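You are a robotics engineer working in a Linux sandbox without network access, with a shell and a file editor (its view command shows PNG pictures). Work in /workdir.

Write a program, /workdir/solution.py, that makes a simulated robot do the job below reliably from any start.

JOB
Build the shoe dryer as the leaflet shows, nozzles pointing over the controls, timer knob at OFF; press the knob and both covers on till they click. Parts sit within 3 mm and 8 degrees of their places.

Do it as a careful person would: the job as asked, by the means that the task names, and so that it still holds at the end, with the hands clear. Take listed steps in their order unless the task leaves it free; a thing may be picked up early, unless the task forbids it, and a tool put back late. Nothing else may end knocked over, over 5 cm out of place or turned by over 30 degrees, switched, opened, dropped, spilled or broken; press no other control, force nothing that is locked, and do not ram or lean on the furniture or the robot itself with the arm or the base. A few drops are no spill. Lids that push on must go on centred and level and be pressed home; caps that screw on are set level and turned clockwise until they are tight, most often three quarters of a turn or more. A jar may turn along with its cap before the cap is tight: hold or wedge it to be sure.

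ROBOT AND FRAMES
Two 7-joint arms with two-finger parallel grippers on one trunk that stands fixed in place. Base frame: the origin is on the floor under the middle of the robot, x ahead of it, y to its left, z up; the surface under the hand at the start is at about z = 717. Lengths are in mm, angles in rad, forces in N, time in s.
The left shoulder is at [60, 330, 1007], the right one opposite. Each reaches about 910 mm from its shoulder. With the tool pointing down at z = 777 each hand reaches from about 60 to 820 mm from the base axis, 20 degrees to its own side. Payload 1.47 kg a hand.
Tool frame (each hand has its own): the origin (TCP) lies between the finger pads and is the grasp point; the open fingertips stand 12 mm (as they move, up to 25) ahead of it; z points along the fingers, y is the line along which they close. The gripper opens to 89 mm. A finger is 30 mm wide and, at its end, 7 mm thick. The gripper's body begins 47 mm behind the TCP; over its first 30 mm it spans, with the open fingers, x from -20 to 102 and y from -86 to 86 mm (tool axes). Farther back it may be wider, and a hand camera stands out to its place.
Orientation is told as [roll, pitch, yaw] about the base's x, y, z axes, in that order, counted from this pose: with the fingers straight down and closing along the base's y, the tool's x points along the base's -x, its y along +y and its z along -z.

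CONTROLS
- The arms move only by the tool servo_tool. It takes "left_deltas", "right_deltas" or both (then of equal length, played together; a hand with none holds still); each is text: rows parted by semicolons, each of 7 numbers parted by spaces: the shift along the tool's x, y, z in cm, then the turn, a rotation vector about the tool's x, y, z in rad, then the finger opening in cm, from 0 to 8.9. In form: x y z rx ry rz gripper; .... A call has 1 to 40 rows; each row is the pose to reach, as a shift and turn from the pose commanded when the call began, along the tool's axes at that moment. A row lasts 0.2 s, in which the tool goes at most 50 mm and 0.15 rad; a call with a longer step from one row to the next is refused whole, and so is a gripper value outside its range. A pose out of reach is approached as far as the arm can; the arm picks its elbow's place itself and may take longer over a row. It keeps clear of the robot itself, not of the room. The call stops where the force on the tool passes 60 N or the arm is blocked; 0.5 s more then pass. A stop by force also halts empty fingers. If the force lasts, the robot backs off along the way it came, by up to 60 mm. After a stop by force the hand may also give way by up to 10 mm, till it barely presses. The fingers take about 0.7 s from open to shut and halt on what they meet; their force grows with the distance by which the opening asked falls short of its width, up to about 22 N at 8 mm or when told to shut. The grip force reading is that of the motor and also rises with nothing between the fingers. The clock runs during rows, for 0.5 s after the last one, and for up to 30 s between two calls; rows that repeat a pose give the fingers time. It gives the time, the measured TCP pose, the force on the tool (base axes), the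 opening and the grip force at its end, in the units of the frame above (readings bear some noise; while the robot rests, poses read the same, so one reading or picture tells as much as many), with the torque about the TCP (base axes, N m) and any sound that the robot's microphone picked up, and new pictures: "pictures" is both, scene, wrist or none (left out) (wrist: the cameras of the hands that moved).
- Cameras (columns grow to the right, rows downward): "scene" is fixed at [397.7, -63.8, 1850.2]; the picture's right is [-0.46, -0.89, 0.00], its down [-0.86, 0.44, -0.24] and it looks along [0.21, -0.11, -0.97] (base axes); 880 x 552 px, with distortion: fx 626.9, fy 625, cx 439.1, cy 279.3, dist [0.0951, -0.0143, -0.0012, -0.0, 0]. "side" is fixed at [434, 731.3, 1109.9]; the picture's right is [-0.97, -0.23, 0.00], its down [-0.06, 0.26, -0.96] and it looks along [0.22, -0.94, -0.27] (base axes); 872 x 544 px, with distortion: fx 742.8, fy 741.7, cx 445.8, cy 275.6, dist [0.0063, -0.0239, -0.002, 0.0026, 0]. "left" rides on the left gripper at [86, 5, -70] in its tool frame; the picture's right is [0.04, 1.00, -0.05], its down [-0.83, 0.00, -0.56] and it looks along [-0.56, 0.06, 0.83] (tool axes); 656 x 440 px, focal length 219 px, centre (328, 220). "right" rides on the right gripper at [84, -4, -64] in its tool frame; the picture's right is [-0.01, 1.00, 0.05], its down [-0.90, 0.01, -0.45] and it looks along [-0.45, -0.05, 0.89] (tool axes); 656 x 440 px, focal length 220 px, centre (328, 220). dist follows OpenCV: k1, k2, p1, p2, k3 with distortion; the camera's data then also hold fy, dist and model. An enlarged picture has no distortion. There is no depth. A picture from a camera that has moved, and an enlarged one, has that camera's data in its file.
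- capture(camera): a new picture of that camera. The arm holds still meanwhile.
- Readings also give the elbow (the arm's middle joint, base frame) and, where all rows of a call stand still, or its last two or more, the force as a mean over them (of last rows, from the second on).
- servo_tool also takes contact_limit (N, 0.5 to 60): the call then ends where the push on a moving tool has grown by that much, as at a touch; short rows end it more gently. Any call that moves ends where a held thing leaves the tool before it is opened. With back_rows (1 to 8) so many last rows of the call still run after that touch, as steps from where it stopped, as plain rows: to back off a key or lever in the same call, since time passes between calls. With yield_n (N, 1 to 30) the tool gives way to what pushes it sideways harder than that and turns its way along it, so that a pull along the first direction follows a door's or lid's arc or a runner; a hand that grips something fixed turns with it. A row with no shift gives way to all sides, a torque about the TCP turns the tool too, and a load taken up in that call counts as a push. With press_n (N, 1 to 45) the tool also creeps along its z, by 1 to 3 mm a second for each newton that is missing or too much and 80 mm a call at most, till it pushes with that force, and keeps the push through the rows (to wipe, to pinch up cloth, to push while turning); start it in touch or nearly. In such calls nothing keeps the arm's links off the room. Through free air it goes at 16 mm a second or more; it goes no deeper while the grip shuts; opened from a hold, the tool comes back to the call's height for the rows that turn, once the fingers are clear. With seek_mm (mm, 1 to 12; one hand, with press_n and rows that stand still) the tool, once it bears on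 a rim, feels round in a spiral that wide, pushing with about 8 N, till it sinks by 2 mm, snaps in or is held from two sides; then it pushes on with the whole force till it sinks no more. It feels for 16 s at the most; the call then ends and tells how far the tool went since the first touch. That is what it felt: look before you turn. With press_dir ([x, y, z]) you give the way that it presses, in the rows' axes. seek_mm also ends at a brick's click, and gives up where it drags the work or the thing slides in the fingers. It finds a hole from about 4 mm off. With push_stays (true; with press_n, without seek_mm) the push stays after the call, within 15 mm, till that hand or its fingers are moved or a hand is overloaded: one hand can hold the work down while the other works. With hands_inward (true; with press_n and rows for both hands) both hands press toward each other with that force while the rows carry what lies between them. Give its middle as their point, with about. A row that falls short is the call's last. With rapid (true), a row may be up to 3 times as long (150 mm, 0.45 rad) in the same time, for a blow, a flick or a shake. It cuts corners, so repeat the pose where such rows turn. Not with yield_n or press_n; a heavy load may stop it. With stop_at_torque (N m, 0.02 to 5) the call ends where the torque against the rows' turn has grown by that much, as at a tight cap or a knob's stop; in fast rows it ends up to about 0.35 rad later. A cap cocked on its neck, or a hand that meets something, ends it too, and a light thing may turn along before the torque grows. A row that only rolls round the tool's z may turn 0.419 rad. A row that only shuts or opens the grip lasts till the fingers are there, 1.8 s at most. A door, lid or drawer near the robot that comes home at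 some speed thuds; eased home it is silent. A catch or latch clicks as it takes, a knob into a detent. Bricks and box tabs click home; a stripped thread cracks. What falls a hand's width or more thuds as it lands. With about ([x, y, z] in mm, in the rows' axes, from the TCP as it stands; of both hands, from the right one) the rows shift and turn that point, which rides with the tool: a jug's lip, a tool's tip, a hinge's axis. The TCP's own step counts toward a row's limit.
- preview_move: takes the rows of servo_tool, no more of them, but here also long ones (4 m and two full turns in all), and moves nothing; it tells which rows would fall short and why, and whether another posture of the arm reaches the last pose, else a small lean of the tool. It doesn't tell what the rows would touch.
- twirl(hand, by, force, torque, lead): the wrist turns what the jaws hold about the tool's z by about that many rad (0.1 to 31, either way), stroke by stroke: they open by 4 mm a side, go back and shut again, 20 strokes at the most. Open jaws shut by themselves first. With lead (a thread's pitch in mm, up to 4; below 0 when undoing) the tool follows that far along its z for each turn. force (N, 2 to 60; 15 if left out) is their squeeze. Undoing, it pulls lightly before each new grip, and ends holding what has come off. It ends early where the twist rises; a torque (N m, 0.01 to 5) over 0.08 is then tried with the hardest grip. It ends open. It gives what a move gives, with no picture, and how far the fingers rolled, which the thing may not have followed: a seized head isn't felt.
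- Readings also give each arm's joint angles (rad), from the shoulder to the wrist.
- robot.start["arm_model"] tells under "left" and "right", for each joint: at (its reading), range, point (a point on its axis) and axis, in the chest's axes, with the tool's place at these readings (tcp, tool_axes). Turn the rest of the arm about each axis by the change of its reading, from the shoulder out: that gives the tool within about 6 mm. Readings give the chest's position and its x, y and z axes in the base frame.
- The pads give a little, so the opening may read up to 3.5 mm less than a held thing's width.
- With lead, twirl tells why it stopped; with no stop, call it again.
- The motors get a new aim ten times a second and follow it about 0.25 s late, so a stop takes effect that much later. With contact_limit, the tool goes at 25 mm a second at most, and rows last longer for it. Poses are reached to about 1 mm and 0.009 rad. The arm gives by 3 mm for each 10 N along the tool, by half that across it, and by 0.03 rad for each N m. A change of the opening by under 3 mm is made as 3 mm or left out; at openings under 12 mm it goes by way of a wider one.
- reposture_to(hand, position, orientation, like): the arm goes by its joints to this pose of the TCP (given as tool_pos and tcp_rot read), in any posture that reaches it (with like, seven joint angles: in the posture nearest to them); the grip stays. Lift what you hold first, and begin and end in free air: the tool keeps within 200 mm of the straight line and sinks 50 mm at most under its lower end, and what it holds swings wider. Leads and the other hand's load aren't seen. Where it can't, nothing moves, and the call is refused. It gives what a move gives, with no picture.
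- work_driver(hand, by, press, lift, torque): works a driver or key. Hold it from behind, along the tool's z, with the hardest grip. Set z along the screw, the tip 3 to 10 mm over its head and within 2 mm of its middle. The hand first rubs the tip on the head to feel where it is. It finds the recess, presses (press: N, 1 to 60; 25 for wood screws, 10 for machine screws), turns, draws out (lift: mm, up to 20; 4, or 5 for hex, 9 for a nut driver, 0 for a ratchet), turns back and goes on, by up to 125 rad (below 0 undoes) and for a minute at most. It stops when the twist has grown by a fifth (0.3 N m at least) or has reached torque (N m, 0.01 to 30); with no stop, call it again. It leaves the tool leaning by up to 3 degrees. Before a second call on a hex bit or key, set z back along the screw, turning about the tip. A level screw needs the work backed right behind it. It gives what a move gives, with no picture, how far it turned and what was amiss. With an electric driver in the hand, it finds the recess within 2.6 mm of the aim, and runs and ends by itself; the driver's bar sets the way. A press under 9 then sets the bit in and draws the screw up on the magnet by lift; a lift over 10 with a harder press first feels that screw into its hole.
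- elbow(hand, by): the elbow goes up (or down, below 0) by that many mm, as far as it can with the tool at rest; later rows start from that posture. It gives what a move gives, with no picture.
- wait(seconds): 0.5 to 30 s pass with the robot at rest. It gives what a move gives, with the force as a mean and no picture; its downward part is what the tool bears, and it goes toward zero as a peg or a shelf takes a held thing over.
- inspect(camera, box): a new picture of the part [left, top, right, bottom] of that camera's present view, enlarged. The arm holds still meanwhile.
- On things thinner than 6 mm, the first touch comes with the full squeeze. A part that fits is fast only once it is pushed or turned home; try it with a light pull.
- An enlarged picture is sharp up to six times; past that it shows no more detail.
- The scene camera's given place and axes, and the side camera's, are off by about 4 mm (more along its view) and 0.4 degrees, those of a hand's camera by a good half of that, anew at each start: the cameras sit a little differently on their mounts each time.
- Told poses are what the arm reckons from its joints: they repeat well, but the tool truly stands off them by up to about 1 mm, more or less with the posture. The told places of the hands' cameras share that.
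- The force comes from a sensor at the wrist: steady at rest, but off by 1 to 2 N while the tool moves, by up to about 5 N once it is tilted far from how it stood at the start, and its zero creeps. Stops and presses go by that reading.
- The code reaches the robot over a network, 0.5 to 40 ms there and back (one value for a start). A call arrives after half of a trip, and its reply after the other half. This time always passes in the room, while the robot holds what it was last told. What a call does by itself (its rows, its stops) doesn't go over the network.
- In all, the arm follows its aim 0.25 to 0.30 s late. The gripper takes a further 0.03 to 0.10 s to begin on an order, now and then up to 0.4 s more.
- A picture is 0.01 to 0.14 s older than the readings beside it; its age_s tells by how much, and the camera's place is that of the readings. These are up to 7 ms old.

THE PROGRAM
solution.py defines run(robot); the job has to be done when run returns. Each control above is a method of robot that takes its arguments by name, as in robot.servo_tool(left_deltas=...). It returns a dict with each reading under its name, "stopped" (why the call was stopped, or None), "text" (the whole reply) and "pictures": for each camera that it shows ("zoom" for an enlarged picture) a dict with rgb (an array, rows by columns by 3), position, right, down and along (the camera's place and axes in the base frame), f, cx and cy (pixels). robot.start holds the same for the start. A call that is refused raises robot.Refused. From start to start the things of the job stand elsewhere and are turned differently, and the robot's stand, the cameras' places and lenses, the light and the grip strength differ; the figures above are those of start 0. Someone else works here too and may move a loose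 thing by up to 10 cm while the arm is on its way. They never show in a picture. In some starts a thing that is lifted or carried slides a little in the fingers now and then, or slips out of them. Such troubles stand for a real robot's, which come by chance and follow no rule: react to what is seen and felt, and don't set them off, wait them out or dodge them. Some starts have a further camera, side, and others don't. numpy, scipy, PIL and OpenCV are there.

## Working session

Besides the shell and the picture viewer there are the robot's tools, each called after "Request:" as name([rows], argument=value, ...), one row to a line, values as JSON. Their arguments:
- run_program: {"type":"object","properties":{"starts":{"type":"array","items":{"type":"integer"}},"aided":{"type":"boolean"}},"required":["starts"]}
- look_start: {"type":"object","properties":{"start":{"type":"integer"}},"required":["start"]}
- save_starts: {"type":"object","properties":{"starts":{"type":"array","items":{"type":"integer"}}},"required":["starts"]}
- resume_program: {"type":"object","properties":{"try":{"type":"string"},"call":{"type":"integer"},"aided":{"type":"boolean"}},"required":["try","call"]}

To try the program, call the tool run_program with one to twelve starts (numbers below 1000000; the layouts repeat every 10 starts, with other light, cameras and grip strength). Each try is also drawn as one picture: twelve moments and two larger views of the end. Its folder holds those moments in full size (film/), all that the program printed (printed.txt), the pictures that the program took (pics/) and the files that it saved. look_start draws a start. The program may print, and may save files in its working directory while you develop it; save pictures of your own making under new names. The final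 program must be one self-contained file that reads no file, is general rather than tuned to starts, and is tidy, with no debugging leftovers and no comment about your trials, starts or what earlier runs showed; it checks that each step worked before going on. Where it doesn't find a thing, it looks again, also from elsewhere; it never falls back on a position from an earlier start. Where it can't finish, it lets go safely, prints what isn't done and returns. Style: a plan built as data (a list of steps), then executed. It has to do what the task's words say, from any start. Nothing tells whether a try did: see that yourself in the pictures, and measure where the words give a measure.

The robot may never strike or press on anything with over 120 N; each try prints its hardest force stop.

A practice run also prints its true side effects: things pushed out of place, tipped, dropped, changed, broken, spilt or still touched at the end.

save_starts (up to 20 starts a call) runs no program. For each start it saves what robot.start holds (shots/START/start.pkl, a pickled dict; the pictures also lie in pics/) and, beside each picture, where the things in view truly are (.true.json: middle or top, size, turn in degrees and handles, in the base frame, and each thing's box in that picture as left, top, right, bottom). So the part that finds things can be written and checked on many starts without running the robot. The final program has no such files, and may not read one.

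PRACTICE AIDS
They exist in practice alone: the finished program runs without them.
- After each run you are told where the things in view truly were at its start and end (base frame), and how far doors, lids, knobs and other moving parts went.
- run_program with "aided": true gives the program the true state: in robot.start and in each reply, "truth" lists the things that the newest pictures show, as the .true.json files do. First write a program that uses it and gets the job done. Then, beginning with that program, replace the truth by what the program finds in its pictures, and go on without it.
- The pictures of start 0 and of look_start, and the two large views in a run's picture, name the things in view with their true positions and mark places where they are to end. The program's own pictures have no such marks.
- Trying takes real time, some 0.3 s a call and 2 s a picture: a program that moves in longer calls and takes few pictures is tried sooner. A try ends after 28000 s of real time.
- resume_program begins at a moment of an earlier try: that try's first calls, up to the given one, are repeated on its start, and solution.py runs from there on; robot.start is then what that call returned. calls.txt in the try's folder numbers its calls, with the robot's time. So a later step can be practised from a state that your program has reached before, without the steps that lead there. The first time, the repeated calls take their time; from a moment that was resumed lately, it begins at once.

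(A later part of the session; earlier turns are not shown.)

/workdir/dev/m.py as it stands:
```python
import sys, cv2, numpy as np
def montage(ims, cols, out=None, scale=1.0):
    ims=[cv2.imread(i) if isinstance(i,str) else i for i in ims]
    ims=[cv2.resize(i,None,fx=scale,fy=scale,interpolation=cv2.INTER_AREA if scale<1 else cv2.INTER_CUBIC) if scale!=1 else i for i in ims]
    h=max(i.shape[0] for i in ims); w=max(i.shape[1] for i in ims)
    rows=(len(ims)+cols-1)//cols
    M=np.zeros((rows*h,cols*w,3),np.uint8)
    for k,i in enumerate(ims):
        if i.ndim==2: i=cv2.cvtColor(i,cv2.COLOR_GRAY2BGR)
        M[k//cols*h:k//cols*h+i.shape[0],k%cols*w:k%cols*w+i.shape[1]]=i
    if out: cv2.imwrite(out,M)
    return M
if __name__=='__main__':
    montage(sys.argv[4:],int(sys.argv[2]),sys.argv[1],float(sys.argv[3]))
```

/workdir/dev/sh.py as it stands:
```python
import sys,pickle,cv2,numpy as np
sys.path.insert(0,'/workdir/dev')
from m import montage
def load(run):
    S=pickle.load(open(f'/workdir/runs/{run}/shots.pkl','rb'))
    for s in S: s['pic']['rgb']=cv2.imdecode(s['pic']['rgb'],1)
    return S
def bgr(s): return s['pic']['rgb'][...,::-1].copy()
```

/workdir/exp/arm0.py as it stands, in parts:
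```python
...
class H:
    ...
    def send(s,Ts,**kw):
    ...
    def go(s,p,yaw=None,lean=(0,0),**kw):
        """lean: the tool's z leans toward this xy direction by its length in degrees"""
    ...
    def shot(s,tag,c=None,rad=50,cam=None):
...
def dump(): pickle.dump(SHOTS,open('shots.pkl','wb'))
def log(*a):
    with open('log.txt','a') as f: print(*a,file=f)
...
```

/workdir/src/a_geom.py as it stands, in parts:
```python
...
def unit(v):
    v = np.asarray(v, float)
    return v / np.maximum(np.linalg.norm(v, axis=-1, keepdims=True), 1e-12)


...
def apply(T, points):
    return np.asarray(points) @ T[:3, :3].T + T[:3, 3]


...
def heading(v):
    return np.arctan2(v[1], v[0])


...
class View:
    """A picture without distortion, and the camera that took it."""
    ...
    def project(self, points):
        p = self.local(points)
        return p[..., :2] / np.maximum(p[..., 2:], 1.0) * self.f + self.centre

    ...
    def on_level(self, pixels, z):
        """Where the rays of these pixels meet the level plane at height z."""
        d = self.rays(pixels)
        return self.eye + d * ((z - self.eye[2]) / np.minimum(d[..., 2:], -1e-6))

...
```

View /workdir/v/a.png

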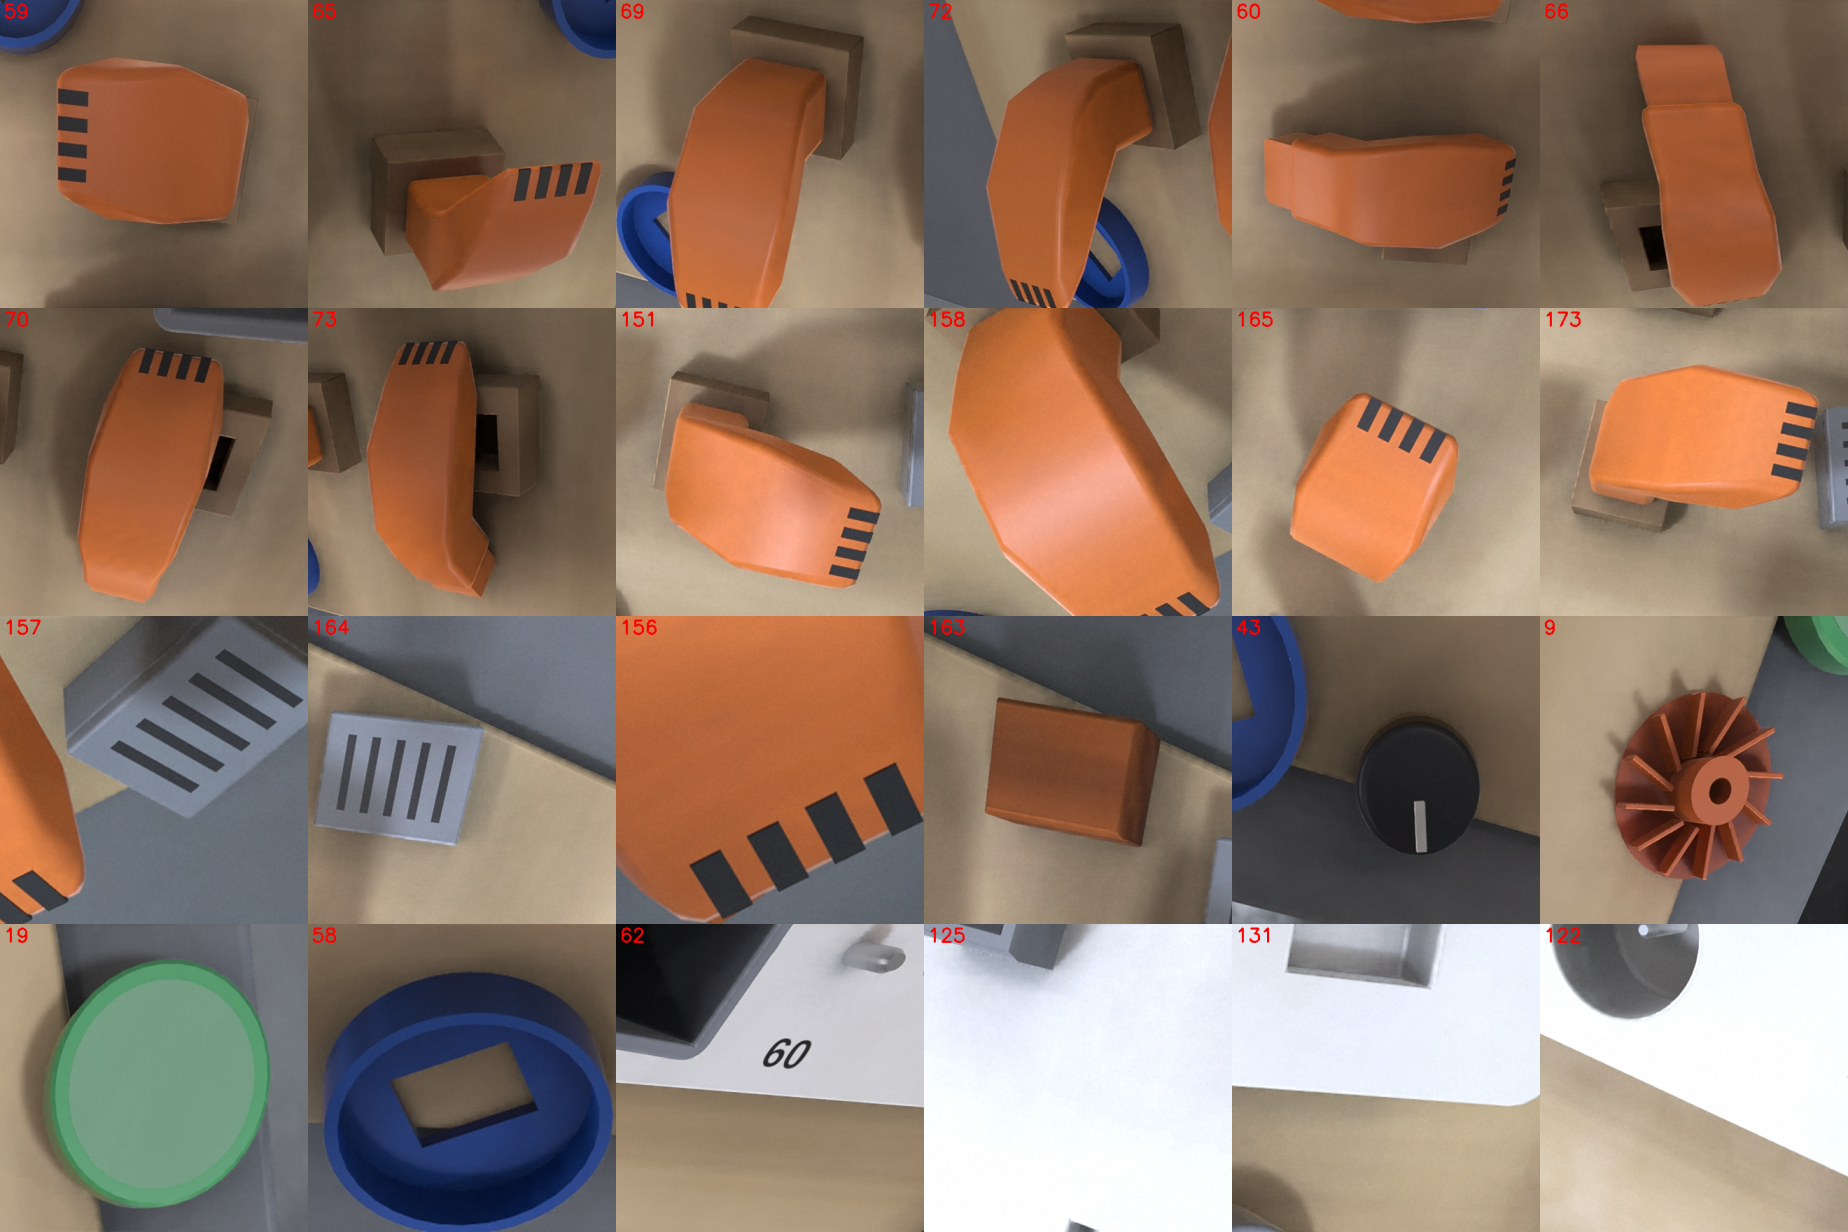

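```bash
cd /workdir; python3 - <<'E'
import sys; sys.path.insert(0,'dev')
from sh import *
exec(open('src/a_geom.py').read())
S=load('004_start0')
def bp(i,x,y,z,col): 
    return View(S[i]['pic']).on_level(np.array([(x-col*308)/0.7+108,(y%308)/0.7]),z).round(1)
print('knob',bp(43,1420,791,743,4)); print('lid',bp(164,396,779,743,1),bp(164,330,713,743,1),bp(164,483,728,743,1),bp(164,459,845,743,1))
print('plug',bp(66,1682,75,745,5))
E
cat > exp/e3.py <<'E'

def tip(o): return 12-42.04+np.sqrt(55**2-(o/2-8.985)**2)
def run(robot):
    R=H(robot,'right'); L=H(robot,'left')
    def show(A,name,p,w,yaw,at,shows,o=None):
        g=np.array([p[0],p[1],p[2]+tip(w)])
        A.open=o or w+16; A.go([p[0],p[1],930],yaw); A.go(g+[0,0,30],yaw); A.go(g,yaw,contact_limit=8)
        A.open=0; A.send([A.cmd]*3); log(name,'opening',A.last[A.h+'_opening'],A.last[A.h+'_grasp_force'],A.last[A.h+'_wrist_force'])
        A.go(g+[0,0,30],yaw); A.go([p[0],p[1],930],yaw); A.shot(name+'_own',A.T[:3,3]-[0,0,22],45)
        for y,lean in shows:
            A.go(at,y,lean); A.shot(name,apply(A.T,[0,0,25]),65 if 'noz' in name else 40,'side')
        log(name,'opening',A.last[A.h+'_opening'])
        A.go([p[0],p[1],930],yaw); A.go(g+[0,0,30],yaw); A.go(g,yaw,contact_limit=5); log(A.last['text'][:100])
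        A.open=w+16; A.send([A.cmd]*3); A.go([p[0],p[1],930],yaw)
    try:
        at=[540,280,980]; sh=[(103,(3.5,-15)),(103,(-10,40))]
        show(L,'knob',[580,55,729],30,80,at,sh)
        show(L,'fan',[532,-148,741],14,100,at,sh)
        show(L,'filter',[497,-197,725],48,180,at,sh)
        show(L,'cup',[595,102,728],54,80,at,sh)
        show(L,'nozb',[742,143,730],23,78,at,[(193,(3.5,-15)),(193,(-10,40)),(103,(-10,45)),(283,(-10,45)),(283,(10,-45))],50)
        L.go([450,500,1000],90)
        at=[600,-50,930]
        show(R,'cover',[588,-288,729],55,180,at,sh)
        show(R,'lid',[580,-580,729],35,170,at,sh,54) if 0 else None
        show(R,'nozc',[581,-503,752],35,257,at,[(193,(3.5,-15)),(193,(-10,40)),(103,(3.5,-15)),(283,(3.5,-15))],56)
    finally: dump()
E
cat src/a_geom.py exp/arm0.py exp/e3.py > solution.py
```

```text
knob [575.4  47.8 743. ]
lid [ 582.7 -584.2  743. ] [ 605.  -597.4  743. ] [ 563.6 -599.8  743. ] [ 560.9 -570.7  743. ]
plug [741.9 141.4 745. ]
```

```bash
cd /workdir; sed -i "s/\[580,55,729\]/[576,50,729]/" exp/e3.py; cat src/a_geom.py exp/arm0.py exp/e3.py > solution.py
```

```text
(no output)
```

Request:
run_program(starts=[0], aided=true)

```text
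start 0: the program crashed; ended at 164 s after 97 calls; force stops 0; side effects: none; picture: runs/005_start0/film.png
truly, at the start (base frame, mm): fan wheel middle [532.0, -148.0, 738.0], turned 60.0 degrees; air filter middle [497.0, -197.0, 729.0], turned 158.0 degrees; cedar block middle [642.0, -604.0, 736.0], turned -1.0 degrees; drip cup middle [871.0, 125.0, 731.0], turned -64.0 degrees; long air tube middle [763.0, -6.0, 793.0], turned 73.0 degrees; toe nozzle middle [807.0, 86.0, 763.0], turned 167.0 degrees; drip cup middle [595.0, 102.0, 731.0], turned 103.0 degrees; long air tube middle [700.0, 6.0, 793.0], turned 81.0 degrees; toe nozzle middle [734.0, 101.0, 739.0], turned -12.0 degrees; drip cup middle [496.0, -424.0, 731.0], turned -91.0 degrees; short air tube middle [573.0, -422.0, 764.0], turned -13.0 degrees; toe nozzle middle [662.0, -536.0, 763.0], turned -13.0 degrees; drip cup middle [442.0, -558.0, 731.0], turned 111.0 degrees; short air tube middle [719.0, -463.0, 764.0], turned -101.0 degrees; toe nozzle middle [578.0, -516.0, 763.0], turned -13.0 degrees; intake cover middle [588.0, -288.0, 734.0], turned -35.0 degrees
truly, at the end (base frame, mm): fan wheel middle [531.0, -148.0, 738.0], turned 60.0 degrees; air filter middle [497.0, -197.0, 729.0], turned 158.0 degrees; cedar block middle [642.0, -604.0, 736.0], turned -1.0 degrees; drip cup middle [871.0, 125.0, 731.0], turned -64.0 degrees; long air tube middle [763.0, -6.0, 793.0], turned 73.0 degrees; toe nozzle middle [807.0, 86.0, 763.0], turned 167.0 degrees; drip cup middle [595.0, 102.0, 731.0], turned 103.0 degrees; long air tube middle [700.0, 6.0, 793.0], turned 81.0 degrees; toe nozzle middle [734.0, 101.0, 739.0], turned -11.0 degrees; drip cup middle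 [496.0, -424.0, 731.0], turned -91.0 degrees; short air tube middle [573.0, -422.0, 764.0], turned -13.0 degrees; toe nozzle middle [662.0, -536.0, 763.0], turned -13.0 degrees; drip cup middle [442.0, -558.0, 731.0], turned 111.0 degrees; short air tube middle [719.0, -463.0, 764.0], turned -101.0 degrees; toe nozzle middle [578.0, -516.0, 763.0], turned -13.0 degrees; intake cover middle [584.0, -184.0, 734.0], turned -43.0 degrees
Traceback (most recent call last):
  File "solution.py", line 230, in run
    show(R,'cover',[588,-288,729],55,180,at,sh)
    ~~~~^^^^^^^^^^^^^^^^^^^^^^^^^^^^^^^^^^^^^^^
  File "solution.py", line 217, in show
    A.go(at,y,lean); A.shot(name,apply(A.T,[0,0,25]),65 if 'noz' in name else 40,'side')
    ~~~~^^^^^^^^^^^
  File "solution.py", line 187, in go
    return s.send(Ts+[Ts[-1]],**kw)
           ~~~~~~^^^^^^^^^^^^^^^^^^
  File "solution.py", line 174, in send
    r=s.r.servo_tool(**{s.h+'_deltas':';'.join(rows)},**kw); s.note(r)
Refused: row 1 steps farther than a row can; nothing moved
```

```bash
cd /workdir; grep -v "None$" runs/005_start0/log.txt | grep -v "^left_\|^time"| sed 's/ q \[.*\] fk//' | cut -c1-250; python3 - <<'E'
import sys; sys.path.insert(0,'dev')
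from sh import *
S=load('005_start0')
o=[]
for i,s in enumerate(S):
    im=bgr(s); h,w=im.shape[:2]; im=cv2.resize(im[:,(w-h)//2:(w+h)//2],(330,330),interpolation=cv2.INTER_AREA); cv2.putText(im,str(i),(5,25),0,0.8,(0,0,255),2); o.append(im)
montage(o,6,'v/a.png',1)
E
```

```text
knob opening 30.8 21.6 [-0.1, 0.1, 0.2]
knob opening 30.8
fan opening 13.6 21.9 [0.0, -0.2, 0.4]
fan opening 13.6
filter opening 48.4 22.0 [0.3, 0.8, 2.1]
filter opening 48.4
cup opening 53.6 21.8 [0.2, 0.4, -0.3]
cup opening 53.6
nozb opening 28.8 22.2 [-0.1, 0.6, 0.0]
nozb opening 28.8
cover opening 54.8 21.6 [0.3, 0.0, -0.3]
right rows 14 real 1.6 sim 2.2 err [109.1  32.6  29.9] [ 0.042 -0.125 -0.658] [-0.  -0.3 -0.6] stopped in row 7 (right hand): the held thing left the tool; the commanded pose is now the measured one
```

View /workdir/v/a.png

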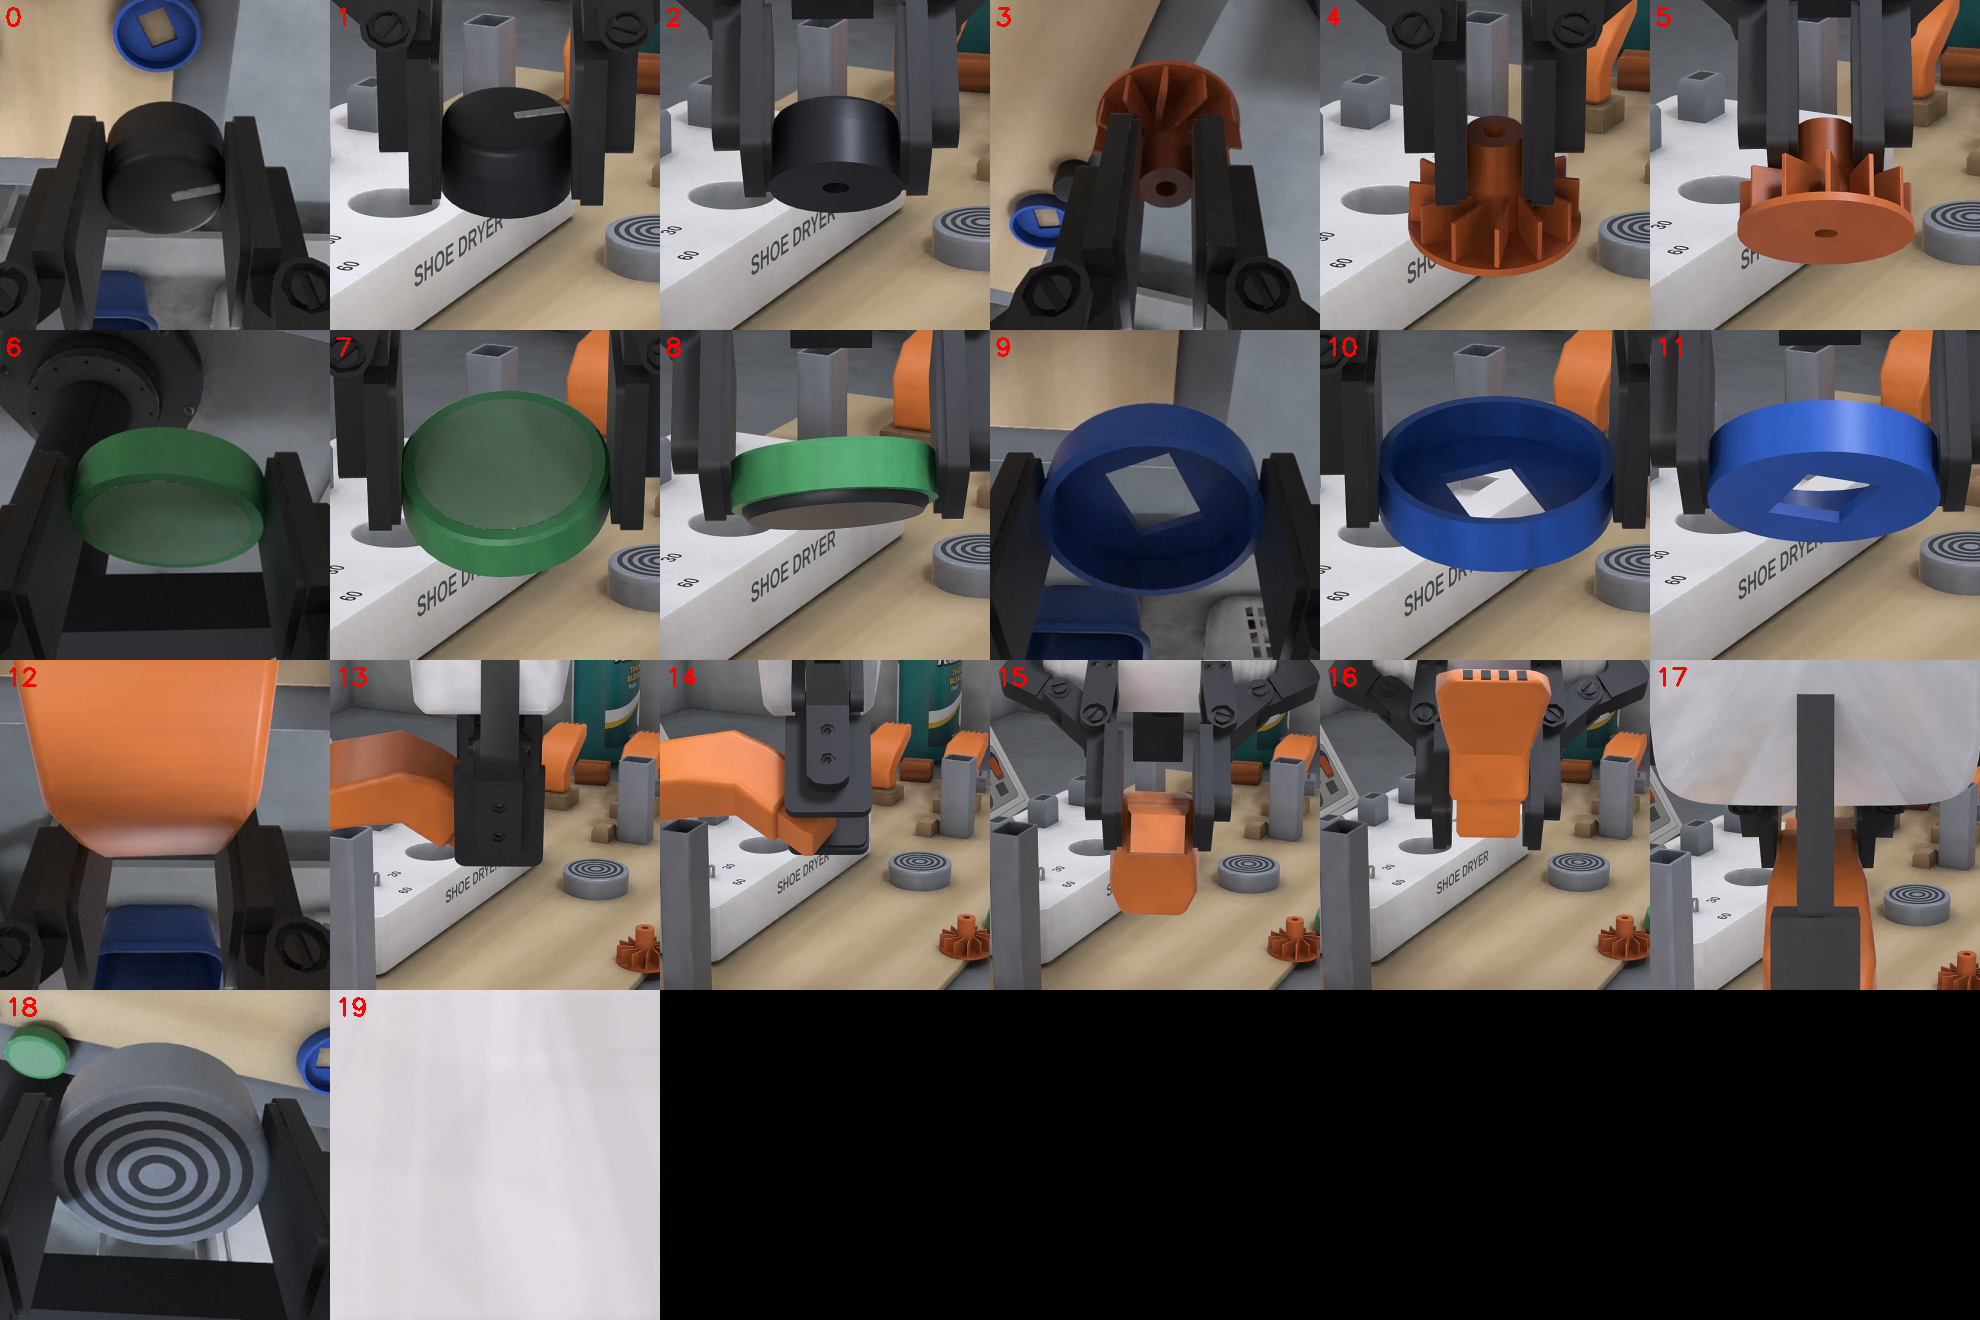

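```bash
cd /workdir; python3 - <<'E'
import sys,json; sys.path.insert(0,'dev')
from sh import *
exec(open('src/a_geom.py').read())
np.set_printoptions(precision=1,suppress=True)
p=json.load(open('runs/002_start0/pics/003_zoom.json')); p['rgb']=cv2.imread('runs/002_start0/pics/003_zoom.png'); v=View(p)
k=1760/1731
def bp(x,y,z): return v.on_level(np.array([x*k,y*k-548]),z)
top=761
sp=[bp(173,753,top+20),bp(335,717,top+20),bp(495,681,top+20),bp(653,644,top+20)]
u=unit(sp[3]-sp[0]); w=np.cross(Z,u); c=np.mean(sp,0); print(c,np.degrees(heading(u)))
def loc(p): return np.array([(p-c)@u,(p-c)@w])
print([loc(s) for s in sp])
for n,x,y,z in [('left',112,860,top),('right',758,725,top),('back',400,644,top),('front',480,950,top),('well l',403,878,top),('well r',508,872,top),('well b',447,826,top),('well f',463,923,top),('pock',604,813,top),('pock',696,845,top),('shaft',258,913,top+10),('spindle',455,881,top-10),('spig',152,800,top),('spig',209,789,top),('dark',153,746,top+20),('dark',192,761,top+20)]: print(n,loc(bp(x,y,z)))
S=load('004_start0')
o=[]
for s in S[:3]:
    v=View(s['pic']); im=bgr(s)
    for y in range(-90,91,10):
        for z in range(-120,31,10):
            q=v.project(apply(s['tool'],[0,y,z])); cv2.circle(im,tuple(np.round(q).astype(int)),2 if (y%50==0 and z%50==0) else 1,(0,0,255) if (y%50 and z%50) else (0,255,0),-1)
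    o.append(im); print(s['opening'])
s=load('003_start0')[0];v=View(s['pic']); im=bgr(s)
for x in range(-60,120,10):
    for z in range(-130,31,10):
        q=v.project(apply(s['tool'],[x,0,z])); cv2.circle(im,tuple(np.round(q).astype(int)),2 if (x%50==0 and z%50==0) else 1,(0,0,255) if (x%50 and z%50) else (0,255,0),-1)
o.append(im)
montage(o,2,'v/a.png')
E
```

```text
[ 789.5 -238.1  781. ] -103.56818228899472
[array([-108.1,    0.2]), array([-35.8,  -0.1]), array([36.1, -0.3]), array([107.8,   0.2])]
left [-145.1  -34.3]
right [146.9 -40.3]
back [ 1.1 34.8]
front [   2.2 -112.3]
well l [-22.9 -72.5]
well r [ 22.5 -80.6]
well b [  1.5 -53.7]
well f [ -2.2 -98.7]
pock [ 70.2 -64.1]
pock [105.8 -88. ]
shaft [-88.  -76.3]
spindle [ -0.3 -76. ]
spig [-122.3  -11.2]
spig [-96.7 -12.1]
dark [-115.9    5.4]
dark [-100.8   -5.3]
88.8
50.0
14.8
```

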